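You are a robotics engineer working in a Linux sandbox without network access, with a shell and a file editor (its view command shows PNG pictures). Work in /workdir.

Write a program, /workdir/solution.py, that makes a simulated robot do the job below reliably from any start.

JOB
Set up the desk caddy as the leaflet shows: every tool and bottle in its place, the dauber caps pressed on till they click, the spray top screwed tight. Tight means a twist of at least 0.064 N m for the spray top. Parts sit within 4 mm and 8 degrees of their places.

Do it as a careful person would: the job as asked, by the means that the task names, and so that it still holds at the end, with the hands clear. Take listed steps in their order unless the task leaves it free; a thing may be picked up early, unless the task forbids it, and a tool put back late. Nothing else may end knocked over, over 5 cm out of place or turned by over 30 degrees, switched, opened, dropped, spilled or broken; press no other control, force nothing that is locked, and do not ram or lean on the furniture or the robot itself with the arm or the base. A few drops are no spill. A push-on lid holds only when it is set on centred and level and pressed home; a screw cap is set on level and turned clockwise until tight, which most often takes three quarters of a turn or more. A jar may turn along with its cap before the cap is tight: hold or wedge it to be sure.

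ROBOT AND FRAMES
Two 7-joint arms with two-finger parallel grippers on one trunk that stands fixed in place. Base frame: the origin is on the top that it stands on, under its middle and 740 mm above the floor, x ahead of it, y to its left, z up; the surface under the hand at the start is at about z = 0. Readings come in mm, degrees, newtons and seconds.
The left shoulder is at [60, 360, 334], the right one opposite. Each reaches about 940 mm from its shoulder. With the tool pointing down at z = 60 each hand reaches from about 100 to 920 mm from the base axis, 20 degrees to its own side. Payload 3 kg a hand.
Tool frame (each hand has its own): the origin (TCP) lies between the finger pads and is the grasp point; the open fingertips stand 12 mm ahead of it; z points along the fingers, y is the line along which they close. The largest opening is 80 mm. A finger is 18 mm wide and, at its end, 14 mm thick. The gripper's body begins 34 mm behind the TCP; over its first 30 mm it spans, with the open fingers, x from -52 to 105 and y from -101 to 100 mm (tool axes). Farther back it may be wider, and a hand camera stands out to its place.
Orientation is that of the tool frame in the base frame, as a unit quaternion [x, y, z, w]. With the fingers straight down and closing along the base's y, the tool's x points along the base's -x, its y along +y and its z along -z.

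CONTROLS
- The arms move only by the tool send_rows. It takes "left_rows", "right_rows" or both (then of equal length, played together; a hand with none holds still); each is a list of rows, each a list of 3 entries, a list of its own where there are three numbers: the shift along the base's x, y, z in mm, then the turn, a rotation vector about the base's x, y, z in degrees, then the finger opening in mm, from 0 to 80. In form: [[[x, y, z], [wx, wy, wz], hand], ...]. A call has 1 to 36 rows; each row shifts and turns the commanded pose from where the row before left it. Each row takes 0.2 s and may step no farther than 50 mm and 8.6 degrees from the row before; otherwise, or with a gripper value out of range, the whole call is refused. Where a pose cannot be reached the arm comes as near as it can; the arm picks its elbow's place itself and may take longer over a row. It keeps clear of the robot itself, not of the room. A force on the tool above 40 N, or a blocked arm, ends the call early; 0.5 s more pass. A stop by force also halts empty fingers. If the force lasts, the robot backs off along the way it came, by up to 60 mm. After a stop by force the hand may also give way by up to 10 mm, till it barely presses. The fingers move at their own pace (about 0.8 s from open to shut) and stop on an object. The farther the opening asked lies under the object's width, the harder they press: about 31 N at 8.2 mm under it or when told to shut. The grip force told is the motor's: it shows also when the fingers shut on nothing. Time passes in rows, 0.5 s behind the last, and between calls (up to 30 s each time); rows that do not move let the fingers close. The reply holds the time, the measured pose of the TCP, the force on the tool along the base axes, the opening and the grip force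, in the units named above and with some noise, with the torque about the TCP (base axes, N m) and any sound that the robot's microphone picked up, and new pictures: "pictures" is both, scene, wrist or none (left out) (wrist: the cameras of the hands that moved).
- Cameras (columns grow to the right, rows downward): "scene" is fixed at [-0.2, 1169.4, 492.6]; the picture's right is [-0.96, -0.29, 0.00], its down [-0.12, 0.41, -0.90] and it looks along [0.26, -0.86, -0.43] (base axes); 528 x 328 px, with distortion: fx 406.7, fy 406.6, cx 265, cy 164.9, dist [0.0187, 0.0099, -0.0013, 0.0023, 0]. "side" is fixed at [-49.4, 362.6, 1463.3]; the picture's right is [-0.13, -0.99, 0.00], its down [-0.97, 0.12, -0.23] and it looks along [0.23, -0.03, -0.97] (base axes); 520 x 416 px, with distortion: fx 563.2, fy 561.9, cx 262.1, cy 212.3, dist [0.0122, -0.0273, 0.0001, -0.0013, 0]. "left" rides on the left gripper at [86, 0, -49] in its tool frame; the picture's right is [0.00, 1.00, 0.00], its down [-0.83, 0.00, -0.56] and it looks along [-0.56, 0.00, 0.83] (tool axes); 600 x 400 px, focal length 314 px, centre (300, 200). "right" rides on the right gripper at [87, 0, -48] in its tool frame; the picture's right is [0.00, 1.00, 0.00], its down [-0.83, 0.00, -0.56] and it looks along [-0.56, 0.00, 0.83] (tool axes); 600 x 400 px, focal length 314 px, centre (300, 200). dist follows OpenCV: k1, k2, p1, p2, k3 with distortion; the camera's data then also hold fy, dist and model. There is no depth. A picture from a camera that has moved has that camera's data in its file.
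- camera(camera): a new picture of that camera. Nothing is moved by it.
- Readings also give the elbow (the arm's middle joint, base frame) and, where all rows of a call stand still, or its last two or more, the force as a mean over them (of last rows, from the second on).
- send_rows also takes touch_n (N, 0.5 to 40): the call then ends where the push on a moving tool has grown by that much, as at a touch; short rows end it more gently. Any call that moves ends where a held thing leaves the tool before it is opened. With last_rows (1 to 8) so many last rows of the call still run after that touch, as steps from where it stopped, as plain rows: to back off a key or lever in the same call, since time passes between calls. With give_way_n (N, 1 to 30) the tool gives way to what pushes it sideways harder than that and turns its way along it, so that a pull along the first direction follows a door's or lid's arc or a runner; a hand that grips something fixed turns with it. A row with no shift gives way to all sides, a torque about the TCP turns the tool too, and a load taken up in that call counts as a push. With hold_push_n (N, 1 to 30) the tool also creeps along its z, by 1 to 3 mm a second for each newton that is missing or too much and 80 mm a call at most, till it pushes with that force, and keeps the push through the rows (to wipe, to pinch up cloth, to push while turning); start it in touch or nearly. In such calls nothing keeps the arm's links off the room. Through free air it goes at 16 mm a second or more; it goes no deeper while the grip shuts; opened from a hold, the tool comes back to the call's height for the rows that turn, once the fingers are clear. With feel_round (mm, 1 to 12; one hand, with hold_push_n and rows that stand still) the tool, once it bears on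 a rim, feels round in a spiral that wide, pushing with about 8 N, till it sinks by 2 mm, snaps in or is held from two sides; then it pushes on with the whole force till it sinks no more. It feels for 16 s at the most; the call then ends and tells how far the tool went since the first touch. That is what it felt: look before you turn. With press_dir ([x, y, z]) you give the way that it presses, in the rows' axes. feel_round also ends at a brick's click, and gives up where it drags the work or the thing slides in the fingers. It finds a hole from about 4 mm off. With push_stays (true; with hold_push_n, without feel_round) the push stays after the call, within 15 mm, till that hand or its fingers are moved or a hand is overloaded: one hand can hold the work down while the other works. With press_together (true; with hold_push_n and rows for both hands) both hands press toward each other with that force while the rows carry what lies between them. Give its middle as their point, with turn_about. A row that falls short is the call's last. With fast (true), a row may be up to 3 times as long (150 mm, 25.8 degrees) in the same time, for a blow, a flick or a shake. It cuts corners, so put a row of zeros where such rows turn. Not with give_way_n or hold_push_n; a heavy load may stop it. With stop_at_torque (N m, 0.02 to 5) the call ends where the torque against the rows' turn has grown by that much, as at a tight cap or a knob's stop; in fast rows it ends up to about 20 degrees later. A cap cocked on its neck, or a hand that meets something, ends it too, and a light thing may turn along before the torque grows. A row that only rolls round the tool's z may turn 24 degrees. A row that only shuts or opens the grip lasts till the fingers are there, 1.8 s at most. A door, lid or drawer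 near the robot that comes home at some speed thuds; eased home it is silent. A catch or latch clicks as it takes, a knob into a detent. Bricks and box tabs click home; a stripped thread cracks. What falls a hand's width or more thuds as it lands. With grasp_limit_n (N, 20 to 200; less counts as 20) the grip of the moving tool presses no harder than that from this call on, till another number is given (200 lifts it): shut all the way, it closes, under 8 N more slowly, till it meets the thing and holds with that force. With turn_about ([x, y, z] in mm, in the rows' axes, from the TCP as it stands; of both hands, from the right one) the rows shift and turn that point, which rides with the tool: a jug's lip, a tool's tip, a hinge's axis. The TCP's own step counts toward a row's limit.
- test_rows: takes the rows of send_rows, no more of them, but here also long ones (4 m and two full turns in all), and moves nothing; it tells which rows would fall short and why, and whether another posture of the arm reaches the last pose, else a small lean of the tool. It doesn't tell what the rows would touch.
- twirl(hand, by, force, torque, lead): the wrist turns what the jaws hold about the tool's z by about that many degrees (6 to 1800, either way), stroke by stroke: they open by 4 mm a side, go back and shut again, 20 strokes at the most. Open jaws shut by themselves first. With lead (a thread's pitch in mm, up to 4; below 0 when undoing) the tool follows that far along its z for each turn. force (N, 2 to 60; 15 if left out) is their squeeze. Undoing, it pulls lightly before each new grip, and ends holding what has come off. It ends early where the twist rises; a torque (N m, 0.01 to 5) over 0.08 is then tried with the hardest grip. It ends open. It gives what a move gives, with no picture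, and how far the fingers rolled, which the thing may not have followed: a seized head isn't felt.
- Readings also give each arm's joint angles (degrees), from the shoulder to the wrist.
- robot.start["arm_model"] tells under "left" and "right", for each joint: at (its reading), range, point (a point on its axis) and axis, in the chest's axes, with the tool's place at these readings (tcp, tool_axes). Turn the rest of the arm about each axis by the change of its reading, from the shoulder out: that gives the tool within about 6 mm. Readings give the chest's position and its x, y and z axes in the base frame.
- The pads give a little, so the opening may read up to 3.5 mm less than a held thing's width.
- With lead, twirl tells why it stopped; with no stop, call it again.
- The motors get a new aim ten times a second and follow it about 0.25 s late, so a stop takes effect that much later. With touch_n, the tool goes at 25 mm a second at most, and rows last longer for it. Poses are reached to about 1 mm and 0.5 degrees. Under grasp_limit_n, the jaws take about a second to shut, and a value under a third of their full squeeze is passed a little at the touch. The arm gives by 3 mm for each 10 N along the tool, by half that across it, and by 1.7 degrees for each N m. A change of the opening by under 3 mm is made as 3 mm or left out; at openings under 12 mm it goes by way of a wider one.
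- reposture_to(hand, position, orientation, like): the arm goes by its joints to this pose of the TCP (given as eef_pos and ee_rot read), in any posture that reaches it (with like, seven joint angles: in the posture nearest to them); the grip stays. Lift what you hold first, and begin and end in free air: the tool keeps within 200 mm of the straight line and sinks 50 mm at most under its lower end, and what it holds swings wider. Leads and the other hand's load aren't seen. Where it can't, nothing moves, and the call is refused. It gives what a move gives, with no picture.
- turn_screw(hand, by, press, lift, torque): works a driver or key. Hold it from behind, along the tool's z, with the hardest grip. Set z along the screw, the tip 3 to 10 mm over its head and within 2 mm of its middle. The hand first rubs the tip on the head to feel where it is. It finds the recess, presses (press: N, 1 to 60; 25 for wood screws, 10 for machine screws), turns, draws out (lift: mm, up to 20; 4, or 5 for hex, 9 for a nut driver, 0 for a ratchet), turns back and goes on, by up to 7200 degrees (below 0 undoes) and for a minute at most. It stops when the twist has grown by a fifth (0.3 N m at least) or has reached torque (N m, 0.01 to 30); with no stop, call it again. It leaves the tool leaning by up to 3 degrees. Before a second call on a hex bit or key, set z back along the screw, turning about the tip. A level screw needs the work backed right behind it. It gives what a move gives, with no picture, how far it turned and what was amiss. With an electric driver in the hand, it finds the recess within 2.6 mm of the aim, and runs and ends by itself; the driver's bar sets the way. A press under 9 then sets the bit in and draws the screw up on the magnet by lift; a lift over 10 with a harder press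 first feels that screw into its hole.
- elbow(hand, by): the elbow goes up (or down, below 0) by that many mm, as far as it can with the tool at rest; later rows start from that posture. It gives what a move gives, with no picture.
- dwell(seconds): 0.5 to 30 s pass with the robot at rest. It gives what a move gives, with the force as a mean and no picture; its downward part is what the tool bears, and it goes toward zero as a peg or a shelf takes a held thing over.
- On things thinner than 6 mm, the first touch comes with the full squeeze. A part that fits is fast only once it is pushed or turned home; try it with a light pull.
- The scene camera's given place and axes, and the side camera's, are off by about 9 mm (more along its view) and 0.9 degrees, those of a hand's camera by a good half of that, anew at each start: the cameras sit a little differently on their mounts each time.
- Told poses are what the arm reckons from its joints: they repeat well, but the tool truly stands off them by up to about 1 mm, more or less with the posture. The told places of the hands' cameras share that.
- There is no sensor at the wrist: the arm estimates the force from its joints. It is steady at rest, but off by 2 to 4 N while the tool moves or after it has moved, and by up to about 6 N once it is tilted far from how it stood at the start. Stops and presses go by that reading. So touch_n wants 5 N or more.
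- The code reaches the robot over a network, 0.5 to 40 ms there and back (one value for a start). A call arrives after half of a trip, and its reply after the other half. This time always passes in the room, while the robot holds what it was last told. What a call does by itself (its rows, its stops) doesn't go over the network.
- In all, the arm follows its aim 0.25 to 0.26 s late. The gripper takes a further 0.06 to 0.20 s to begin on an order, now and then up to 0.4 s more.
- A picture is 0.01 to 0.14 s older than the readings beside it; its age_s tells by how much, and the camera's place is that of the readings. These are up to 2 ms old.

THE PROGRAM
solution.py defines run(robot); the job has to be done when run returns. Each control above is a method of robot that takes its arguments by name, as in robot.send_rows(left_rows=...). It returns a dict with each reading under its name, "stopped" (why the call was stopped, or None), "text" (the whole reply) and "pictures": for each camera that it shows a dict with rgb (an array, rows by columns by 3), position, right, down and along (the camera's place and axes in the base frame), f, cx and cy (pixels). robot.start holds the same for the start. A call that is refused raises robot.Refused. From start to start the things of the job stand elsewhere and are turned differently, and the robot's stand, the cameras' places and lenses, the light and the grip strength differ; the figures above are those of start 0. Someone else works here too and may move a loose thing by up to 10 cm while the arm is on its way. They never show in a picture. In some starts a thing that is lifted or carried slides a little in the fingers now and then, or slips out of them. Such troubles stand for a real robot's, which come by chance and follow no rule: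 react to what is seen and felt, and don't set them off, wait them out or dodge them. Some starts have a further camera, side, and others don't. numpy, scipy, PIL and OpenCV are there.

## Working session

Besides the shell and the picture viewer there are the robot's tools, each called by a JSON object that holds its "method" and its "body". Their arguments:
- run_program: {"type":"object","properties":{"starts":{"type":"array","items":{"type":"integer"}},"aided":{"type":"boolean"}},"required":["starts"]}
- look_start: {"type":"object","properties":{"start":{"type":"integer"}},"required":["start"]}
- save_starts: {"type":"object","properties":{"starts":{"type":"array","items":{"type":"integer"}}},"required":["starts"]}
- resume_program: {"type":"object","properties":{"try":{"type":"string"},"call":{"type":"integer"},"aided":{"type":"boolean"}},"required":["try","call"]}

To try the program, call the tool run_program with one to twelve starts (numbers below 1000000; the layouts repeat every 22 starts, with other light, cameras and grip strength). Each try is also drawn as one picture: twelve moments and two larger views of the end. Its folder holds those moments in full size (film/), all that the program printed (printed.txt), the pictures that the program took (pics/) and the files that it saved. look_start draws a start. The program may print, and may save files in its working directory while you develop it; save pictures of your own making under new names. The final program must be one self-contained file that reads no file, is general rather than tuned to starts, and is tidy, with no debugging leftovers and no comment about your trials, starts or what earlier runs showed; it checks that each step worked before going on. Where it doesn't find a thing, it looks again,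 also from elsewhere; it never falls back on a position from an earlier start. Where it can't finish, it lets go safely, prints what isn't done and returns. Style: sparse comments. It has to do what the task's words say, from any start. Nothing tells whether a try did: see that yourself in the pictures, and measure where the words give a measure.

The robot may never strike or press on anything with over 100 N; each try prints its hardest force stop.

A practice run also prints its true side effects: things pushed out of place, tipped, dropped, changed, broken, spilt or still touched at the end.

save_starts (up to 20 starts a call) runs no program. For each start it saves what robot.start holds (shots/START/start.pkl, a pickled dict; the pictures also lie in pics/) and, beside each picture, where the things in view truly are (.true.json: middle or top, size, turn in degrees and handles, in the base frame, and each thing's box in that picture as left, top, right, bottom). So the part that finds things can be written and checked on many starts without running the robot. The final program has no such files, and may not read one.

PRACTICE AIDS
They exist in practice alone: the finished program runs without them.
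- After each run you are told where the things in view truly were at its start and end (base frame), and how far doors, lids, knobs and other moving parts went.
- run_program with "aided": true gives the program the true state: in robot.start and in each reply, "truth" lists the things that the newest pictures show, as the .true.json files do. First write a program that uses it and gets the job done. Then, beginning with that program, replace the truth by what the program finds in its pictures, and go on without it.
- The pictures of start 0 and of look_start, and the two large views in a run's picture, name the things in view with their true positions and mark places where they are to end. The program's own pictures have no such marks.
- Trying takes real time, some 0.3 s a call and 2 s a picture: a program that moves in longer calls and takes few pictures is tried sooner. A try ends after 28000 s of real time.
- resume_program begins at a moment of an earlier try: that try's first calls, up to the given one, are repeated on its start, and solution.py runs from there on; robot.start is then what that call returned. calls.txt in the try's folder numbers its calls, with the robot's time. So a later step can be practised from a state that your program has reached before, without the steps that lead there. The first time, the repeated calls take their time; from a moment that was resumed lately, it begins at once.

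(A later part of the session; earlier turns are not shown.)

```bash
cd /workdir && sed -n 100,282p src/60_plan.py
```

```text
    def room(self, p, R, opening, relief):
        """The price of the narrowest gap between the hand at each pose and what stands around."""
        cost, k = np.full(len(p), np.inf), np.flatnonzero(R[:, 2, 2] < 0.1)
        axes, origin = R.transpose(0, 2, 1).astype(np.float32), p[:, None].astype(np.float32)
        for margin, price in ((2, 8), (4, 3), (8, 1), (14, 0)):
            for cloud, side, above in ((finger_cloud(opening), margin, 0.3 + margin / 20), (PALM_CLOUD, margin + 4, margin + 2)):
                points = cloud @ axes[k] + origin[k]
                k = k[(points[..., 2] - relief.height(points, side) > above).all(1)]
            cost[k] = price
        return cost

    def crowding(self, arm, balls, beside, hands_meet=False):
        """The price of being near the other arm in this posture."""
        theirs, every = self.other(arm).chain.balls(beside[None]), BALL_LINKS >= 0
        gap = np.minimum(ball_gaps(balls, theirs, (BALL_LINKS >= 3) & ~IN_HAND, every),
                         ball_gaps(balls, theirs, IN_HAND, ~IN_HAND if hands_meet else every))
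        return np.where(gap > 18, np.maximum(0, 65 - gap) / 8 + 8 * (gap < 42), np.inf)

    def strain(self, arm, q, relief, beside=None, hands_meet=False):
        """The price of each posture for being near a joint's end, the room or the other arm, parked if not beside it."""
        other, balls = self.other(arm), arm.chain.balls(q)
        gap = ball_gaps(balls, balls, BALL_LINKS >= 5, BALL_LINKS <= 2) - 12
        for size, margin in ((BALL_RADII < 50, 54), (BALL_RADII >= 50, 66)):
            k = size & (BALL_LINKS >= 4) & ~IN_HAND
            gap = np.minimum(gap, (balls[:, k, 2] - 0.9 * BALL_RADII[k] - relief.height(balls[:, k], margin)).min(1))
        slack = arm.chain.slack(q)
        cost = self.crowding(arm, balls, other.berth.posture if beside is None else beside, hands_meet)
        k = np.flatnonzero((cost > FAR_COST) & (beside is None))
        cost[k] = np.minimum(cost[k], FAR_COST + self.crowding(arm, balls[k], other.far_berth.posture))
        cost += np.maximum(0, 20 - slack) / 6 + np.maximum(0, 40 - gap) / 12 + np.maximum(0, 15 - gap) / 2
        cost += abs(q[:, 2]) / 150 + np.maximum(0, abs(q[:, 4]) - 100) / 20
        return np.where((slack > 2) & (gap > 5), cost, np.inf)

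    def stations(self, arm, p, R, opening, relief, rise, cost=0.0, beside=None):
        """Those of the tool's poses that the arm can take and rise from, by their index, the best first."""
        cost = cost + self.room(p, R, opening, relief)
        for barred_arm, tool in self.barred:
            cost[(barred_arm is arm) & alike(p, R, tool)] = np.inf
        k = np.flatnonzero(np.isfinite(cost) & (norm(p - 150 * R[:, :, 2] - arm.chain.shoulder) < 830))
        if not len(k):
            return {}
        q, ok = arm.chain.postures(p[k], R[k])
        k, q = np.repeat(k, ok.sum(1)), q[ok]
        if not len(k):
            return {}
        high, ok = arm.chain.solve(q, p[k] + rise * UP, R[k], 5)
        strain = np.maximum(*(self.strain(arm, v, relief, beside) for v in (q, high))) + np.where(ok, 0, np.inf)
        best = {}
        for i in np.argsort(cost[k] + strain):
            if np.isfinite(strain[i]):
                best.setdefault(k[i], Station(cost[k[i]] + strain[i], Pose(p[k[i]], R[k[i]]), q[i], strain[i]))
        return best

    def stations_for(self, arm, thing, pose, grip, relief, rise, level=False):
        R = pose.R @ spins_of(thing)
        p, R = pose.p + R @ grip.pose.p, R @ grip.pose.R
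        cost = np.where(abs(R[:, 2, 1]) > 0.3, np.inf, 6 * abs(R[:, 2, 1])) if level else 0.0
        return list(self.stations(arm, p, R, grip.opening, relief, rise, cost).values())

    def viewpoints(self, arm, target, distances, taken=(), alone=True):
        """Stations from which the hand's camera looks at a point, unlike the views already taken.

        distances: the best and the farthest. If the arm isn't alone, it looks past the other from the side."""
        other, u = self.other(arm), DICE.uniform(-1, 1, (500, 5))
        R = tool_axes(180 * u[:, 0], 28 + 60 * u[:, 1])
        aside = u[:, 2:4] ** 3 * (0.25, 0.4)
        ray = np.einsum("nij,nj->ni", R @ EYE.R, unit(np.c_[aside, np.ones(len(u))]))
        far = np.interp(u[:, 4] ** 2, (0, 1), distances)
        eye, slant = target - far[:, None] * ray, np.degrees(np.arccos(-ray[:, 2]))
        cost = abs(slant - (0 if alone else 50)) / 25 + (far - distances[0]) / 60 + 4 * norm(aside)
        for view in taken:
            cost += 6 * np.exp(-(norm(ray - unit(target - view.pose.p)) / 0.55) ** 2)
        relief = self.world.relief(other.held)
        cost += 6 * relief.hides(np.tile(target + 15 * UP, (len(u), 1)), eye)
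        if not alone:
            offsets = other.chain.balls(other.posture[None])[0] - target
            along = np.clip(-ray @ offsets.T, 0, far[:, None])
            gap = (norm(offsets + along[..., None] * ray[:, None]) - BALL_RADII).min(1)
            cost += np.where(gap > 0, np.maximum(0, 40 - gap) / 10, np.inf)
        relief, beside = Relief(relief.widened[0] + 25), None if alone else other.posture
        return list(self.stations(arm, eye - R @ EYE.p, R, 80, relief, 10, cost, beside).values())

    def press_points(self, arm, top):
        """Stations with the shut fingertips on a point."""
        yaw, lean = (v.ravel() for v in np.meshgrid(np.arange(0, 360, 15.0), (0.0, 15.0, -15.0, 30.0, -30.0)))
        R = tool_axes(yaw, lean)
        p = top - np.einsum("nij,nj->ni", R, np.c_[-9 * np.sign(lean), 0 * lean, 12 + 0 * lean])
        return list(self.stations(arm, p + 3 * UP, R, 0, self.world.relief(), 20, abs(lean) / 4).values())

    def push_points(self, arm, thing, shift):
        """Stations with the shut fingertips behind a thing, from which they can push it along by this shift."""
        way, points = unit(shift), thing.pose(thing.shape.points[::5])
        points = points[np.argsort(-points[:, 2])]
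        ups = 2.5, min(14, np.ptp(points[:, 2]) / 2)
        spin, lean, up = (v.ravel() for v in np.meshgrid(np.arange(0, 360, 30.0), np.arange(-45, 46, 7.5), ups))
        R = tool_axes(heading(way) + spin, lean)
        fingers, p = finger_cloud(0) @ R.transpose(0, 2, 1), thing.centre - 8 * R[:, :, 2]
        p[:, 2] = points[-1, 2] + up - fingers[..., 2].min(1)
        fingers += p[:, None]
        rear = np.interp(3 - fingers[..., 2], -points[:, 2], np.minimum.accumulate(points @ way), left=np.inf)
        p -= way * ((fingers @ way - rear).max(1, keepdims=True) + 6)
        others, cost = self.world.relief(thing), abs(lean) / 15 + 2.0 * (spin % 90 > 0) + up / 10
        cost += np.max([self.room(p + share * shift, R, 0, others) for share in (0.25, 0.5, 0.75)], 0)
        ends = self.stations(arm, p + shift, R, 0, others, 40, cost)
        cost = np.array([ends[k].cost if k in ends else np.inf for k in range(len(p))])
        return list(self.stations(arm, p, R, 0, self.world.relief(), 40, cost).values())

    def meeting(self, giver, grip, taken, back):
        """Stations in the air for a hand-over, each that far back along its fingers, or None."""
        taker, relief = self.other(giver), self.world.relief(giver.held)
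        a, b = grip.pose.R[:, 2], taken.pose.R[:, 2]
        own = np.c_[unit(np.cross(a + b, a - b)), unit(b - a), unit(a + b)]
        u = DICE.uniform(-1, 1, (240, 6))
        R = rz(90 * (giver.side - 1) + 50 * u[:, 0]) @ ry(60 * u[:, 1]) @ rx(25 * u[:, 2]) @ DOWN @ own.T
        p = (430, 0, 290) + (90, 130, 90) * u[:, 3:] - R @ (grip.pose.p + taken.pose.p) / 2
        load = giver.held.shape.points[::60] @ R.transpose(0, 2, 1) + p[:, None]
        cost = np.where((load[..., 2] > relief.height(load, 24) + 50).all(1), u[:, 5], np.inf)
        ends = []
        for arm, tool in ((giver, grip.pose), (taker, taken.pose)):
            ends.append(self.stations(arm, p + R @ tool.p, R @ tool.R, 80, relief, 10, cost))
            cost = np.where(np.isin(np.arange(len(p)), list(ends[0])), 0, np.inf)
        for k in sorted(ends[1], key=lambda k: ends[0][k].cost + ends[1][k].cost)[:20]:
            pair = []
            for arm, mine, theirs in ((giver, ends[0][k], ends[1][k]), (taker, ends[1][k], ends[0][k])):
                tool = backed(mine.tool, back)
                q, ok = arm.chain.solve(mine.posture[None], tool.p[None], tool.R[None], 8)
                strain = self.strain(arm, np.vstack([mine.posture, q]), relief, theirs.posture, True).max()
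                if ok[0] and strain < 4 and not any(x is arm and norm(t.p - tool.p) < 8 for x, t in self.barred):
                    pair.append(Station(0.0, tool, q[0], 0.0))
            if len(pair) == 2:
                return pair
        return None

    def low_routes(self, arm, stations, hover, cloud, relief):
        """Ways by rows, no higher than need be."""
        start, share = arm.pose, np.linspace(0, 1, 13)
        routes, paths = [], []
        for station in stations:
            goal = station.tool
            short = twist(goal.R @ start.R.T)
            for sweep in (short, short - 360 * np.sign(short)):
                if abs(sweep) > 300:
                    continue
                R = rz(sweep * share) @ rotmat(share[:, None] * rotvec(rz(-sweep) @ goal.R @ start.R.T)) @ start.R
                around = cloud @ R.transpose(0, 2, 1)
                for bulge in (0, 90, 200, -90):
                    p = start.p + share[:, None] * (goal.raised(hover).p - start.p)
                    p[:, 0] += bulge * np.sin(np.pi * share)
                    needs = [((relief.height(around + p[:, None], margin) - around[..., 2]).max() + 22, price)
                             for margin, price in ((24, 0), (8, 2), (4, 5))]
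                    price, cruise = min((price + need / 60, need) for need, price in needs)
                    if cruise < 480:
                        p[:, 2] = np.maximum(p[:, 2], cruise)
                        cost = station.cost - station.strain + price + abs(sweep) / 150 + abs(bulge) / 120
                        across = [Pose(*pose) for pose in zip(p, R)]
                        routes.append(Route(cost, station, [across[0], *across, across[-1], goal.raised(hover)], (), ()))
                        paths.append([start.towards(across[0], 0.5), *across,
                                      *(across[-1].towards(goal, s) for s in (0.35, 0.7, 1))])
        if not routes:
            return []
        q, strain = np.tile(arm.posture, (len(routes), 1)), []
        for poses in zip(*paths):
            q, ok = arm.chain.solve(q, np.array([a.p for a in poses]), np.array([a.R for a in poses]), 4)
            strain.append(self.strain(arm, q, relief, self.other(arm).posture) + np.where(ok, 0, np.inf))
        strain = 0.7 * strain[-1] + 0.3 * np.max(strain, 0)
        return [route._replace(cost=route.cost + s) for route, s in zip(routes, strain) if np.isfinite(s)]

    def clear_swings(self, arm, a, b, cloud, relief, level):
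        """Which of the straight ways by the joints, from the postures a to b, keep clear and keep the load so level."""
        a, b = np.broadcast_arrays(np.atleast_2d(a), np.atleast_2d(b))
        k, up = np.arange(len(a)), arm.pose.R[2]
        for share in np.arange(1, 23) * 14 % 23 / 23:
            if len(k):
                q = a[k] + share * (b - a)[k]
                p, R = arm.chain.tool(q)
                points = cloud @ R.transpose(0, 2, 1) + p[:, None]
                clear = (points[..., 2] - relief.height(points, 24) > 40).all(1) & (R[:, 2] @ up > level)
                k = k[clear & np.isfinite(self.strain(arm, q, relief, self.other(arm).posture))]
        return np.isin(np.arange(len(a)), k)

    def perches(self, arm, pose, posture, cloud, relief):
        """Ways by rows from this pose to several heights, straight up or else aside and leaning, with their last posture."""
```

```bash
cd /workdir && cat src/80_job.py
```

```text
# ---------------------------------------------------------------- the job

PITCH, TIGHT, NOTCH = 3.0, 0.085, 15
PECKS = [(0, 0), (2, 0), (-2, 0), (0, 2), (0, -2), (4, 0), (-4, 0), (0, 4), (0, -4)]


class Job:
    def __init__(self, robot):
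        readings = dict(robot.start)
        self.arms = [Arm(name, robot, readings) for name in HANDS]
        self.world = World([arm.chain.shoulder for arm in self.arms])
        self.planner = Planner(self.world, self.arms)
        self.pilot = Pilot(self.planner)
        self.lookout = Lookout(self.pilot)
        self.things = [self.world[name] for name in SEATS]

    def holder(self, thing):
        return next((arm for arm in self.arms if arm.held is thing), None)

    def done(self, thing):
        return thing.seated and not thing.doubted and (thing.fast or thing.kind not in ("cap", "spray top"))

    def reach(self, thing, pick):
        """Grips a thing after a close look at it; gives the height from which the hand came down."""
        arm, grip, planned = pick.arm, pick.grip, levelled(thing, thing.pose)
        hover = hover_over(thing, planned, grip)
        station = self.pilot.travel(arm, pick.stations, hover, grip.opening)
        hold, view = station.tool.inv() @ planned, arm.look()
        found = self.lookout.spot(thing, [view], around(thing.centre, 120))
        goal = levelled(thing, thing.pose) @ hold.inv()
        self.lookout.audit(view)
        thing.doubted = not found or norm(goal.p - station.tool.p) > 12
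        if thing.doubted or norm(goal.p - station.tool.p) > 6 or norm(rotvec(goal.R @ station.tool.R.T)) > 8:
            raise Setback("it isn't where it was")
        if arm.feel((goal.raised(hover - 2), 5), (goal, 5)) and arm.pose.p[2] > goal.p[2] + 2:
            self.planner.barred.append((arm, station.tool))
            raise Bump(arm)
        off = arm.pose.inv()(goal.p) * (1, 0, 1)
        arm.grasp(thing, hold.shifted(off), grip)
        return hover

    def take(self, thing, pick):
        arm, hover = pick.arm, self.reach(thing, pick)
        self.lookout.check_hold(arm, [arm.glide(arm.pose.raised(hover), mm=10, look=True)])

    def shove(self, thing, arm, stations, shift):
        """Pushes a thing along the desk with the shut fingertips."""
        station = self.pilot.travel(arm, stations, 40, 0)
        self.planner.barred.append((arm, station.tool))
        if not arm.can_glide(station.tool, station.tool.shifted(0.7 * shift)):
            raise NoWay(f"the {arm.name} hand can't push it that way")
        arm.set_fingers(0)
        if not arm.feel((station.tool, 5)):
            arm.feel((station.tool.shifted(shift), 4), force=10)
        moved, back = (arm.pose.p - station.tool.p) * (1, 1, 0), arm.pose.shifted(-6 * unit(shift))
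        self.world.lose(thing, thing.centre + moved)
        arm.glide(back, back.raised(40), mm=10)
        if norm(moved) < 15:
            raise Setback("it won't slide")

    def hand_over(self, giver, taken, stations):
        thing, taker, opening = giver.held, self.planner.other(giver), taken.opening + 12
        self.pilot.travel(giver, stations[:1])
        self.pilot.travel(taker, stations[1:], opening=opening, alone=False)
        giver.glide(backed(stations[0].tool, -MEETING_GAP))

        def seen_from(tool):
            return taker.glide(tool, look=True).without(*giver.screens(), edge=3)

        try:
            views = [seen_from(stations[1].tool @ Pose((0, aside, 0))) for aside in (-35, 35)]
            self.lookout.check_hold(giver, views)
            goal = thing.pose @ taken.pose
            if not hands_fit(giver.grip(), taken) or not taker.can_glide(stations[1].tool, backed(goal, 45), goal):
                raise Setback("the hands can't meet")
            taker.glide(stations[1].tool)
            views.append(seen_from(backed(goal, 45)))
            goal = fit(thing.shape, thing.pose, views, (1, 1, 1, 0.5, 0.5, 0.5), slack=1.5)[0] @ taken.pose
            if taker.feel((goal, 5)):
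                raise Bump(taker)
            taker.grasp(thing, taken.pose.inv().shifted(taker.pose.inv()(goal.p) * (1, 0, 1)), taken)
        except Setback:
            self.planner.barred.append((taker, stations[1].tool))
            taker.set_fingers(opening)
            taker.glide(stations[1].tool)
            raise
        giver.let_go(giver.grip().opening + 10)
        giver.glide(stations[0].tool)
        taker.glide(backed(taker.pose, 50))

    def release(self, arm):
        """Lets go of what has been set down, and gives the view from above it."""
        thing, grip = arm.held, arm.grip()
        arm.ease()
        arm.let_go(grip.opening)
        return arm.glide(arm.pose.raised(hover_over(thing, thing.pose, grip)), mm=15, look=True)

    def put_down(self, arm, stations, pose):
        thing = arm.held
        self.pilot.travel(arm, stations, 40)
        self.lookout.check_hold(arm, [arm.look()])
        lows = [(arm.pose @ hold)(thing.shape.corners)[:, 2].min() for hold in (arm.hold, arm.slid or arm.hold)]
        arm.feel((arm.pose.raised(5 - min(lows)), 4), (arm.pose.raised(-max(lows) - 5), 1.5), force=6)
        view = self.release(arm)
        near = thing.centre
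        self.world.lose(thing, near)
        self.lookout.spot(thing, [view], around(near, 40))

    def aim(self, arm):
        """The tool's pose with the held thing in its seat, by a fresh look at both, and whether its own camera looked."""
        thing, seat = arm.held, None
        plain = thing.kind not in (*TOOLS, "divider") and not arm.balks
        plain = plain and arm.sees(self.world.seat(thing)(UP * SEATS[thing.name].depth))
        for own in (True, False, True) if plain else (False, True):
            views = [arm.look()] if own else self.lookout.witness(arm)
            if views:
                self.lookout.check_hold(arm, views)
                seat = None if plain and arm.slid else self.lookout.sight_seat(thing, views)
            if seat:
                break
            plain = False
        else:
            host = self.world[SEATS[thing.name].host]
            host.doubted = self.world["caddy"].doubted = True
            raise Setback(f"the {host.name} doesn't look as it should")
        if thing.shape.order:
            R = min(seat.R @ spins_of(thing), key=lambda R: norm(rotvec(R @ thing.pose.R.T)))
        else:
            R = aligned(thing.pose.R[:, 2], UP) @ thing.pose.R
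        return Pose(seat.p, R) @ arm.hold.inv(), own

    def lower(self, arm, goal, depth):
        """Lowers the load gently past the rim and on till it stands; gives how far above its seat it ends."""
        legs = [(goal.raised(depth + up), mm) for up, mm in ((9, 4), (4, 2), (-4, 1))]
        if not arm.feel(*(leg for leg in legs if leg[0].p[2] < arm.pose.p[2] - 1), force=6):
            arm.feel(*[(goal.raised(4), 5)] * (depth > 14), (goal.raised(-5), 2))
        return arm.pose.p[2] - goal.p[2]

    def find_way_in(self, arm, goal):
        """Lowers the load into its seat, feeling for the way where it meets a rim; tells whether it got there."""
        kind, depth = arm.held.kind, SEATS[arm.held.name].depth
        slack = 0.4 * depth if kind in TOOLS else 4 if kind == "spray top" else 3
        above, would_drag = self.lower(arm, goal, depth), kind in ("spray top", *CUP_HOLES)
        for x, y in PECKS if would_drag else ():
            if slack < above < depth + 5:
                aside = goal.shifted(rz(heading(goal.R[:, 1]) - 90) @ (x, y, 0))
                arm.glide(arm.pose.at_height(goal.p[2] + depth + 5), aside.raised(depth + 5), mm=6)
                above = self.lower(arm, aside, depth)
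        if not would_drag and slack < above < depth + 5:
            arm.push(arm.still(10), 10, feel_round=4)
            arm.feel((arm.pose.at_height(goal.p[2] - 5), 3))
        return abs(arm.pose.p[2] - goal.p[2]) < slack

    def insert(self, arm, stations):
        thing, depth = arm.held, SEATS[arm.held.name].depth
        station = self.pilot.travel(arm, stations, depth + HOVER)
        for _ in range(3):
            goal, own = self.aim(arm)
            if norm(goal.p - station.tool.p) > 10 or norm(rotvec(goal.R @ station.tool.R.T)) > 6:
                raise Setback("it has shifted in the fingers")
            above = goal.raised(depth + 12)
            if not own or (norm((above.p - arm.pose.p)[:2]) < 3 and norm(rotvec(goal.R @ arm.pose.R.T)) < 1.5):
                break
            arm.glide(above, mm=10)
        if not self.find_way_in(arm, goal):
            arm.ease()
            arm.glide(arm.pose.at_height(max(arm.pose.p[2] + 10, goal.p[2] + depth + HOVER)), mm=10)
            raise Setback("it won't go in")
        if thing.kind == "spray top":
            return self.screw(arm)
        view = self.release(arm)
        thing.pose, thing.host, thing.fast = self.world.seat(thing), self.world[SEATS[thing.name].host], "snap" in arm.heard
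        seen = thing.kind in TOOLS or self.lookout.sight(thing, [view], LIKELY)
        thing.doubted = thing.kind == "cup" or arm.balks > 0 or not seen

    def press(self, cap):
        """Pushes a cap home with the shut fingertips."""
        top = cap.pose(UP * cap.shape.height)
        options = [(stations[0].cost + 3 * arm.parked, arm, stations) for arm in self.arms
                   if (stations := self.planner.press_points(arm, top))]
        if not options:
            raise Impasse("no hand gets at it")
        _, arm, stations = min(options, key=lambda option: option[0])
        station = self.pilot.travel(arm, stations, 10, 0)
        arm.set_fingers(0)
        arm.heard = ""
        arm.feel((station.tool.raised(-9), 2))
        for _ in range(2):
            if "snap" not in arm.heard:
                arm.push(arm.still(12), 30)
        cap.fast, proud = "snap" in arm.heard, arm.pose.p[2] > station.tool.p[2]
        arm.ease()
        arm.glide(station.tool.raised(10), mm=10)
        if not cap.fast:
            cap.doubted, cap.host = True, None if proud else cap.host
            raise Setback("it didn't click")

    def screw(self, arm):
        """Turns the top on its neck till it is tight, pushing on it so that the bottle stands fast."""
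        top, start, width = arm.held, arm.pose, arm.width
        axis, twists, before = Pose(top.pose.p), top.twists, len(top.twists)
        arm.held, top.host = None, self.world[SEATS[top.name].host]
        relief = self.world.relief(top, top.host)

        def rolled(angle, notches):
            sunk = np.diff(np.minimum(7, PITCH * NOTCH / 360 * np.array([before, notches])))
            return (axis @ Pose(R=rz(angle)) @ axis.inv() @ start).raised(-sunk[0])

        def free(sense):
            for angle in range(0, 120, NOTCH):
                tool = rolled(sense * (angle + NOTCH), 99)
                if np.isinf(self.planner.room(tool.p[None], tool.R[None], 30, relief)[0]) or not arm.can_glide(tool):
                    return angle
            return 120

        def rise(count):
            """How far the last twists lie over those of the first turn, when the thread was loose."""
            return np.mean(twists[-count:]) - np.mean(twists[:26]) if len(twists) > 40 else 0.0

        fore = free(-1)
        back = min(free(1), 120 - fore) if fore < 120 else 0
        stroke, push = fore, 18
        while True:
            arm.push(arm.still(5), push)
            for _ in range(stroke // NOTCH):
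                arm.push([[[0, 0, 0], [0, 0, -NOTCH / 2], 0]] * 2, push, turn_about=((axis.p - arm.pose.p) * (1, 1, 0)).tolist())
                twists.append(float(arm.reading("wrist_torque")[2]))
            top.fast = bool(max(rise(8) - 0.06, rise(16), rise(40) + 0.015) > TIGHT)
            if len(twists) > 55 and rise(8) < 0.11:
                push = min(push + 4, 30)
            arm.ease()
            arm.set_fingers(width + 8)
            if top.fast or len(twists) > before + 140 or fore + back == 0:
                break
            stroke, again = fore + back, rolled(back, len(twists))
            arm.glide(arm.pose.towards(again, 0.1))
            arm.glide(again)
            arm.set_fingers(0)
            if abs(arm.width - width) > 3:
                top.doubted = True
                raise Setback("it isn't on its neck")
        top.pose = self.world.seat(top).raised(-6)
        view = arm.glide(arm.pose.raised(40), mm=15, look=True)
        top.doubted = not self.lookout.sight(top, [view], LIKELY)
        if not top.fast:
            raise Impasse("it doesn't feel tight")

    def carry_on(self, arm, errand):
        """One step onward with what the hand holds."""
        grip = arm.grip()
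        stations = errand.seatings(arm, grip)
        direct = stations[0].cost if stations else np.inf
        for cost, taken in islice(errand.passes(arm, grip), 12) if direct > PASS_COST + 3 else ():
            meeting = self.planner.meeting(arm, grip, taken, MEETING_GAP) if cost + 2 < direct else None
            if meeting:
                return self.hand_over(arm, taken, meeting)
        rest = errand.rest(arm, grip) if errand.resting_cost(grip) + 3 < direct else None
        if rest:
            return self.put_down(arm, *rest)
        if not stations:
            raise Setback("there is nowhere to put it")
        return self.insert(arm, stations)

    def blocker(self, thing):
        """A loose thing that is in the way of taking this one."""
        loose = [other for other in self.things if other is not thing and other.pose is not None and other.host is None
                 and norm(other.centre - thing.centre) < 180]
        loose.sort(key=lambda other: norm(other.centre - thing.centre))
        for count in range(1, 4):
            for others in combinations(loose, count):
                if Errand(self.planner, thing, relief=self.world.relief(thing, *others)).reaching_cost(25) < 25:
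                    return others[0]
        return None

    def step(self, thing, to_seat):
        """Does the next thing that this one needs."""
        needed = (self.world["caddy"], self.world[SEATS[thing.name].host], thing)
        for other in self.world.things.values():
            if other.doubted or (other.pose is None and other in needed):
                return self.lookout.seek(other)
        if thing.seated and thing.kind == "cap":
            return self.press(thing)
        errand = Errand(self.planner, thing, self.world.seat(thing) if to_seat else None)
        arm = self.holder(thing)
        if arm:
            return self.carry_on(arm, errand)
        pick = errand.pick(relays=not thing.seated)
        if pick.arm and thing.seated:
            self.reach(thing, pick)
            return self.screw(pick.arm)
        if pick.arm:
            return self.take(thing, pick)
        if thing.seated:
            raise Impasse("no hand gets at it")
        blocker = self.blocker(thing)
        if blocker:
            return self.set_aside(blocker)
        pick = errand.pinch()
        if pick.arm:
            self.take(thing, pick)
            return self.abandon(pick.arm)
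        shove = errand.shove()
        if not shove:
            raise Impasse("no hand gets at it")
        return self.shove(thing, *shove)

    def persist(self, thing, to_seat, finished):
        setbacks = 0
        for _ in range(40):
            if finished():
                return
            try:
                self.step(thing, to_seat)
            except Setback as setback:
                print(f"{thing.name}: {setback}")
                self.recover(setback)
                setbacks += 0.5 if isinstance(setback, NoWay) else 1
                if setbacks > 7 or isinstance(setback, Impasse):
                    break
        for arm in self.arms:
            if arm.held:
                self.abandon(arm)

    def set_aside(self, thing):
        place = thing.centre
        self.persist(thing, False, lambda: thing.pose is not None and not self.holder(thing) and norm(thing.centre - place) > 40)

    def recover(self, setback):
        if isinstance(setback, Dropped):
            arm, thing = setback.arm, setback.arm.held
            self.world.lose(thing, arm.pose.p)
            arm.let_go(arm.opening + 20)
            arm.call("dwell", seconds=5)
        for thing in self.world.things.values() if isinstance(setback, Bump) else ():
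            if thing.pose is not None and thing.host is None and thing.name != "leaflet" and not self.holder(thing):
                thing.doubted |= bool(norm(thing.centre - setback.place) < 80 + thing.shape.reach)
        for arm in self.arms:
            arm.balks += not isinstance(setback, NoWay)
            if not arm.held and not arm.parked and arm.pose.p[2] < 120:
                with suppress(Setback):
                    if arm.opening == 0 and arm.width > 1:
                        arm.set_fingers(arm.width + 10)
                    arm.glide(arm.pose.raised(20), mm=10)

    def abandon(self, arm):
        """Sets down what can't be brought to its seat."""
        for _ in range(3):
            try:
                rest = arm.held and Errand(self.planner, arm.held).rest(arm, arm.grip())
                if rest:
                    self.put_down(arm, *rest)
            except Setback as setback:
                self.recover(setback)
        if arm.held:
            thing = arm.held
            with suppress(Setback):
                arm.feel((arm.pose.at_height(10), 5))
                self.release(arm)
            arm.held = None
            self.world.lose(thing, arm.pose.p)

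    def clear_ways(self, first):
        """Moves aside what would be harder to reach once the things before it, from this one on, stand in the caddy."""
        start = self.things.index(first)
        for k, thing in list(enumerate(self.things))[start + 1:]:
            if thing.pose is not None and not thing.seated:
                now = Errand(self.planner, thing)
                later = Errand(self.planner, thing, relief=self.world.relief(thing, as_seated=self.things[start:k]))
                cost = later.reaching_cost(16)
                if cost > 16 and (min(now.reaching_cost(), now.pinch().cost) + 3 < cost
                                  or (start and np.isinf(cost) and self.blocker(thing))):
                    self.set_aside(thing)

    def work(self):
        self.lookout.take_stock()
        for _ in range(3):
            for thing in self.things:
                host = self.world[SEATS[thing.name].host]
                if not self.done(thing) and (host.seated or host.name == "caddy"):
                    if thing in self.things[:2]:
                        self.clear_ways(thing)
                    self.planner.barred.clear()
                    self.persist(thing, True, lambda: self.done(thing))
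            self.lookout.inspect()
            if all(map(self.done, self.things)):
                break

    def withdraw(self):
        for arm in self.arms:
            with suppress(Setback):
                self.pilot.park(arm)


def run(robot):
    job = Job(robot)
    try:
        job.work()
    except Setback as setback:
        print(f"Stopped: {setback}")
    job.withdraw()
    left = [thing.name for thing in job.things if not job.done(thing)]
    print("Not done: " + ", ".join(left) if left else "The caddy is set up.")
```

```bash
cd /workdir && cat src/10_kin.py src/40_world.py
```

```text
import copy
from collections import namedtuple
from contextlib import suppress
from functools import cache
from itertools import combinations, groupby, islice, pairwise, product

import cv2
import numpy as np
from scipy import ndimage
from scipy.spatial.transform import Rotation

HANDS = ("left", "right")
UP = np.array([0.0, 0.0, 1.0])
DOWN = np.diag([-1.0, 1.0, -1.0])


# ---------------------------------------------------------------- geometry

def turn(axis, degrees):
    """Rotation about a unit axis; degrees may be an array."""
    k = np.cross(np.eye(3), np.asarray(axis, float))
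    a = np.radians(degrees)[..., None, None]
    return np.eye(3) + np.sin(a) * k + (1 - np.cos(a)) * (k @ k)


def rx(degrees):
    return turn((1, 0, 0), degrees)


def ry(degrees):
    return turn((0, 1, 0), degrees)


def rz(degrees):
    return turn((0, 0, 1), degrees)


def rotvec(R):
    return Rotation.from_matrix(R).as_rotvec(degrees=True)


def rotmat(v):
    return Rotation.from_rotvec(v, degrees=True).as_matrix()


def norm(v):
    return np.linalg.norm(v, axis=-1)


def unit(v):
    return v / np.maximum(norm(v), 1e-9)[..., None]


def aligned(a, b):
    """The smallest rotation that turns one direction into another."""
    return Rotation.align_vectors([b], [a])[0].as_matrix()


def wrap(degrees):
    return (degrees + 180) % 360 - 180


def heading(v):
    return np.degrees(np.arctan2(v[1], v[0]))


class Pose:
    def __init__(self, p=(0, 0, 0), R=np.eye(3)):
        self.p, self.R = np.array(p, float), np.array(R, float)

    def __matmul__(self, other):
        return Pose(self.p + self.R @ other.p, self.R @ other.R)

    def __call__(self, points):
        return np.asarray(points, float) @ self.R.T + self.p

    def inv(self):
        return Pose(-self.p @ self.R, self.R.T)

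    def shifted(self, by):
        return Pose(self.p + by, self.R)

    def raised(self, by):
        return self.shifted(UP * by)

    def at_height(self, z):
        return self.raised(z - self.p[2])

    def nudged(self, x):
        """Shifted by x[:3] and turned by x[3:], both in its own axes."""
        return self @ Pose(x[:3], rotmat(x[3:6]))

    def towards(self, other, share):
        return Pose(self.p + share * (other.p - self.p), rotmat(share * rotvec(other.R @ self.R.T)) @ self.R)

    def tilt(self):
        return np.degrees(np.arccos(np.clip(self.R[2, 2], -1, 1)))


def flat_pose(x, y, z=0.0, yaw=0.0):
    return Pose((x, y, z), rz(yaw))


def tool_axes(yaw, lean=0.0):
    """Fingers down, camera looking towards yaw; a positive lean moves the wrist that way."""
    return rz(yaw) @ ry(lean) @ DOWN


def twist(R):
    """The part of a rotation that goes about z, in degrees."""
    return np.degrees(np.arctan2(R[..., 1, 0] - R[..., 0, 1], R[..., 0, 0] + R[..., 1, 1]))


def steps_between(a, b, mm=45.0, degrees=8.0):
    return max(1, int(np.ceil(max(norm(b.p - a.p) / mm, norm(rotvec(b.R @ a.R.T)) / degrees))))


# ---------------------------------------------------------------- arm model

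# link, centre with all joints at zero (from the shoulder), radius
LINK_BALLS = np.array([
    (0, 0, 0, -304, 80), (0, -85, 0, -290, 85), (0, 0, 0, -260, 80), (0, 0, 0, -216, 77), (1, 0, 0, -140, 56),
    (1, 0, -35, -70, 54), (1, 0, -68, 0, 65), (2, 0, 68, 0, 65), (2, 0, 35, 70, 62), (2, 0, 0, 140, 60),
    (3, 0, 0, 215, 58), (3, 40, 30, 275, 56), (3, 82, 55, 316, 58), (4, 82, -55, 316, 58),
    (4, 35, -30, 365, 56), (4, 0, 0, 420, 58), (5, 0, 0, 475, 56), (5, 0, 50, 535, 42), (5, 0, 80, 590, 34),
    (5, 0, 85, 645, 36), (5, 0, 78, 700, 52), (6, 0, 0, 700, 54), (6, -50, 0, 690, 48), (6, -88, 0, 680, 48),
    (7, -88, 0, 745, 46), (7, -88, 0, 780, 46)], float)
# centre in the tool's frame, radius
HAND_BALLS = np.array([(0, 0, -10, 28), (0, 70, -70, 40), (0, -70, -70, 40), (0, 25, -70, 40), (0, -25, -70, 40),
                       (90, 0, -66, 28), (50, 0, -80, 24), (-35, 0, -64, 24)], float)
BALL_LINKS = np.r_[LINK_BALLS[:, 0], [7] * len(HAND_BALLS)].astype(int)
BALL_RADII = np.r_[LINK_BALLS[:, 4], HAND_BALLS[:, 3]]
IN_HAND = np.arange(len(BALL_RADII)) >= len(LINK_BALLS)
# first guesses for a posture: the elbow's swivel and the forearm's roll
SEEDS = [(0, 0), (55, -70), (-55, 70), (55, 140), (-55, -140), (90, 0), (-90, 0), (90, -140), (-90, 140)]


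class Chain:
    """Kinematics of one arm; every method takes a batch of postures."""

    def __init__(self, model, chest):
        point, axis = np.array(model["point"], float), unit(np.array(model["axis"], float))
        tcp = np.array(model["tcp"], float)
        for j, angle in enumerate(model["at"]):
            R, c = turn(axis[j], -angle), point[j].copy()
            point[j:], axis[j:], tcp = (point[j:] - c) @ R.T + c, axis[j:] @ R.T, R @ (tcp - c) + c
        self.point, self.axis, self.tcp = point + chest, np.round(axis), tcp + chest
        self.low, self.high = np.array(model["range"], float).T
        self.shoulder = self.point[0]
        self.centres = np.vstack([LINK_BALLS[:, 1:4] + self.shoulder, HAND_BALLS[:, :3] + self.tcp])

    def links(self, q):
        R, t = [np.tile(np.eye(3), (len(q), 1, 1))], [np.zeros((len(q), 3))]
        for j in range(7):
            pivot = R[-1] @ self.point[j] + t[-1]
            R.append(R[-1] @ turn(self.axis[j], q[:, j]))
            t.append(pivot - R[-1] @ self.point[j])
        return np.stack(R, 1), np.stack(t, 1)

    def tool(self, q):
        R, t = self.links(q)
        return R[:, 7] @ self.tcp + t[:, 7], R[:, 7]

    def balls(self, q):
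        R, t = self.links(q)
        return (R[:, BALL_LINKS] @ self.centres[..., None])[..., 0] + t[:, BALL_LINKS]

    def solve(self, q, p, R, rounds):
        """Least-motion steps to the poses, as the robot's own controller makes them."""
        for _ in range(rounds):
            Rs, ts = self.links(q)
            tcp = Rs[:, 7] @ self.tcp + ts[:, 7]
            axes = np.einsum("nkij,kj->nki", Rs[:, :7], self.axis)
            pivots = np.einsum("nkij,kj->nki", Rs[:, :7], self.point) + ts[:, :7]
            J = np.concatenate([np.cross(axes, tcp[:, None] - pivots) / 1000, axes], 2)
            miss = np.c_[(p - tcp) / 1000, np.radians(rotvec(R @ Rs[:, 7].transpose(0, 2, 1)))]
            gain = np.linalg.solve(J.transpose(0, 2, 1) @ J + 2e-4 * np.eye(6), miss[..., None])
            step = np.degrees(J @ gain)[..., 0]
            q = np.clip(q + step / np.maximum(1, abs(step).max(1) / 20)[:, None], self.low, self.high)
        tcp, axes = self.tool(q)
        return q, (norm(p - tcp) < 1.5) & (norm(rotvec(R @ axes.transpose(0, 2, 1))) < 0.7)

    def postures(self, p, R):
        """Several postures for each pose, shaped (poses, seeds, 7), and which of them reach it."""
        swivel, flip = np.tile(SEEDS, (len(p), 1)).T
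        p, R, sense = np.repeat(p, len(SEEDS), 0), np.repeat(R, len(SEEDS), 0), self.axis[0, 2]
        wrist = p - 150 * R[:, :, 2] - self.shoulder
        bearing = np.degrees(np.arctan2(wrist[:, 1], wrist[:, 0]))
        far, flipped = np.clip((norm(wrist) - 300) / 500, 0, 1), flip != 0
        q = np.c_[sense * bearing - 0.8 * swivel, -15 + 70 * far + 25 * flipped, swivel, 160 - 100 * far - 8 * flipped,
                  flip, (35 + 35 * far) * ~flipped, 0 * far]
        roll = sense * twist(self.tool(q)[1].transpose(0, 2, 1) @ R)
        middle = (self.low[6] + self.high[6]) / 2
        q[:, 6] = middle + wrap(roll - middle)
        q, ok = self.solve(q, p, R, 16)
        return q.reshape(-1, len(SEEDS), 7), ok.reshape(-1, len(SEEDS))

    def hops(self, a, b):
        """The way by the joints from a to b, cut at (pose, posture) into pieces that keep near a straight line."""
        q = np.linspace(a, b, 9)
        p, R = self.tool(q)
        if norm(p - np.linspace(p[0], p[-1], 9)).max() < 170 and p[:, 2].min() > p[[0, -1], 2].min() - 35:
            return [(Pose(p[-1], R[-1]), b)]
        return self.hops(a, q[4]) + self.hops(q[4], b)

    def slack(self, q):
        return np.minimum(q - self.low, self.high - q).min(-1)
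# ---------------------------------------------------------------- world

CELL, COARSE = 2.0, 5
GRID_LOW, GRID_SIZE = np.array([-400.0, -1100.0]), np.array([650, 1100])
DESK = np.array([-40.0, -850.0]), np.array([720.0, 900.0])


def cells(points):
    return tuple(np.moveaxis(np.clip((points[..., :2] - GRID_LOW) / CELL, 0, GRID_SIZE - 1).astype(int), -1, 0))


def widen(heights, mm):
    n = int(round(mm / CELL))
    square = int(round(0.41 * n))
    heights = cv2.dilate(heights, np.ones((2 * square + 1,) * 2, np.uint8))
    return cv2.dilate(heights, cv2.getStructuringElement(cv2.MORPH_CROSS, (3, 3)), iterations=n - square)


def stamp(heights, points):
    np.maximum.at(heights, cells(points), points[:, 2].astype(np.float32))


class Relief:
    """The height of whatever stands on the desk. What is clear of it stays clear when it is lifted."""

    def __init__(self, heights):
        self.widened = {0: heights}

    def height(self, points, margin=0):
        if margin not in self.widened:
            self.widened[margin] = widen(self.widened[0], margin)
        return self.widened[margin][cells(points)]

    def hides(self, points, eye):
        path = points[:, None] + unit(eye - points)[:, None] * np.arange(3, 200, 2.5)[:, None]
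        nearer = norm(path - points[:, None]) < norm(eye - points)[:, None]
        return (nearer & (path[..., 2] < self.height(path) - 1.5)).any(1)


def by_handle(pose, views, relief):
    """The cup's pose, turned to where its handle shows."""
    views = [view.without(pose(SHAPES["cup"].parts[0].corners.reshape(-1, 3)), edge=1) for view in views]
    yaws, points = np.arange(0, 360, 3.0), pose(HANDLE.skin[0])
    shown = max(np.mean((view.codes(view.project(points)[0]) != BLIND) & ~relief.hides(points, view.pose.p))
                for view in views)
    score = match(HANDLE, np.tile(pose.p, (len(yaws), 1)), pose.R @ rz(yaws), views)
    best = score.argmax() if score.max() > max(score[0] + 0.1, 0.2 if shown > 0.4 else 0.45) else 0
    return pose @ flat_pose(0, 0, 0, yaws[best])


class Thing:
    def __init__(self, name):
        self.name, self.kind = name, "cap" if name in CAPS else name
        self.shape = SHAPES[self.kind]
        self.pose = self.host = self.last_place = None
        self.fast = self.doubted = False
        self.twists = []

    @property
    def centre(self):
        return self.pose(self.shape.centre)

    @property
    def seated(self):
        return self.host is not None and self.name in SEATS and self.host.name == SEATS[self.name].host


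class World:
    def __init__(self, shoulders):
        self.things = {name: Thing(name) for name in ("caddy", "leaflet", *STANDS, *SEATS)}
        self.wall = 630.0
        self.robot = np.zeros(GRID_SIZE, np.float32)
        stamp(self.robot, SHAPES["mast"].points)
        for shoulder in shoulders:
            stamp(self.robot, SHAPES["pedestal"].points + shoulder * (1, 1, 0))
        self.clutter = np.full(GRID_SIZE, 280, np.float32)
        self.bulk = np.zeros(GRID_SIZE, bool)

    def __getitem__(self, name):
        return self.things[name]

    def riders(self, host):
        direct = [thing for thing in self.things.values() if thing.host is host]
        return direct + [rider for thing in direct for rider in self.riders(thing)]

    def move(self, thing, pose):
        """Gives a thing a new pose; whatever stands in it goes along."""
        for rider in self.riders(thing):
            rider.pose = pose @ thing.pose.inv() @ rider.pose
        thing.pose = pose

    def place(self, thing, pose):
        """Notes a thing that has turned up somewhere new."""
        if thing.name in SEATS or thing.pose is None:
            self.lose(thing, pose.p)
        else:
            self.move(thing, pose)
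        thing.pose, thing.doubted, thing.fast, thing.twists = pose, False, False, []
        self.explain_clutter(thing)

    def lose(self, thing, near):
        for lost in (*self.riders(thing), thing):
            lost.pose, lost.host, lost.last_place, lost.doubted = None, None, near, False

    def seat(self, thing):
        """Where a thing belongs, once its host is in place too."""
        host = self[SEATS[thing.name].host]
        return (self.seat(host) if host.name in SEATS and not host.seated else host.pose) @ SEATS[thing.name].place

    def relief(self, *without, clutter=True, as_seated=()):
        heights = self.robot.copy()
        if clutter:
            heights = np.maximum(heights, self.clutter)
            heights[int((self.wall - GRID_LOW[0]) / CELL):] = 2000
        for thing in self.things.values():
            if thing in as_seated:
                stamp(heights, self.seat(thing)(thing.shape.points))
            elif thing.pose is not None and thing not in without:
                stamp(heights, thing.pose(thing.shape.points))
        return Relief(heights)

    def map_clutter(self, views):
        """Outlines, from the bare desk that shows around it, all that is neither desk nor a known thing."""
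        step, levels = CELL * COARSE, np.arange(0, 290, 20.0)
        size = GRID_SIZE // COARSE
        floor = np.dstack([*np.meshgrid(*(GRID_LOW[k] + step * (np.arange(size[k]) + 0.5) for k in (0, 1)), indexing="ij"),
                           np.zeros(size)])
        voxels = floor[:, :, None] + levels[:, None] * UP
        free = np.zeros(voxels.shape[:3], bool)
        for view in views:
            bare = cv2.erode((LIKENESS[view.code, 0] > 0.5).astype(np.uint8), np.ones((3, 3), np.uint8))
            uv, depth = view.project(voxels)
            free |= (view.sample(bare, uv) > 0) & (depth > 0)
        known = self.relief(clutter=False).height(floor, 16) > 0
        strange = cv2.morphologyEx((~free[..., 0] & ~known).astype(np.uint8), cv2.MORPH_OPEN, np.ones((2, 2), np.uint8),
                                   anchor=(0, 0))
        strange[floor[..., 0] < DESK[0][0]] = 0
        heights = strange * np.minimum(np.cumprod(~free, 2).sum(2) * 20 + 10, 280)
        bulk = cv2.morphologyEx(strange, cv2.MORPH_OPEN, np.ones((9, 9), np.uint8))
        self.clutter, bulk = (np.kron(v, np.ones((COARSE, COARSE))).astype(np.float32) for v in (heights, bulk))
        self.clutter, self.bulk = widen(self.clutter, 6), widen(bulk, 8) > 0

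    def explain_clutter(self, thing):
        """Takes a thing that has been found out of the clutter."""
        footprint = np.zeros(GRID_SIZE, np.float32)
        footprint[cells(thing.pose(thing.shape.points))] = 1
        self.clutter[(widen(footprint, 60) > 0) & ~self.bulk] = 0

    def likeness(self, thing, pose, views, relief):
        """How far the thing's colours show where it would be seen, and how much of it would be seen."""
        P, N, C = thing.shape.skin
        total = weight = 0.0
        for view in views:
            eye = view.pose.p
            ray = unit(pose.inv()(eye) - P)
            uv, depth = view.project(pose(P))
            code = view.codes(uv)
            k = np.flatnonzero(((ray * N).sum(1) > 0.2) & (code != BLIND) & (depth > 10))
            path = P[k, None] + ray[k, None] * np.geomspace(2, 2 * thing.shape.reach, 10)[:, None]
            k = k[~thing.shape.holds(path).any(1) & ~relief.hides(pose(P[k]), eye)]
            total, weight = total + LENIENT[code[k], C[k]].sum(), weight + len(k)
        return total / max(weight, 1), weight / len(P)

    def settle(self, thing, pose, views, relief, slack=3.0):
        """Fits a thing that rests on a level floor; gives its pose and how sure it is."""
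        turning = thing.shape.order > 0 or pose.tilt() > 20
        if thing.kind == "cup" and pose.tilt() < 20:
            pose = by_handle(fit(thing.shape, pose, views, (slack, slack, 0, 0, 0, 0), slack=slack)[0], views, relief)
        sigma = (slack, slack, 0.3, 0.1, 0.1, 60 * slack / thing.shape.reach * turning)
        fitted, support = fit(thing.shape, pose, views, sigma, hidden=relief.hides, slack=slack)
        R = rz(twist(fitted.R @ pose.R.T)) @ pose.R
        level = Pose(fitted(thing.shape.centre) - R @ thing.shape.centre, R).at_height(pose.p[2])
        return level, support * self.likeness(thing, fitted, views, relief)[0]

    def find(self, thing, views, area=DESK, rests=None, shape=None):
        """The likeliest place of a thing that nothing else is known to take up, and how sure it is."""
        shape, leaflet = shape or thing.shape, self["leaflet"]
        if area is DESK and leaflet.pose is not None:
            views = [view.without(leaflet.pose(leaflet.shape.corners), edge=1) for view in views]
        relief = self.relief(thing, *self.riders(thing), clutter=False)
        rests = rests or [shape.resting(shape.rests[0])]
        floor = max(rest(shape.corners)[:, 2].min() for rest in rests)

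        def allowed(points):
            borne = (relief.height(points) < floor + 4) & (relief.height(points, 20) > floor - 4)
            return borne & ~(self.bulk[cells(points)] & (shape.reach < 150))

        best = None, 0.0
        for score, pose in search(shape, views, *area, rests, allowed):
            skin = pose(shape.skin[0])
            if np.mean(skin[:, 2] < relief.height(skin) - 3) < 0.3 and score > 0.15:
                model = copy.copy(thing)
                model.shape = shape
                pose, sure = self.settle(model, pose, views, relief, max(4.0, shape.reach / 12))
                if np.sqrt(sure * score) > best[1]:
                    best = pose, np.sqrt(sure * score)
        return best
```

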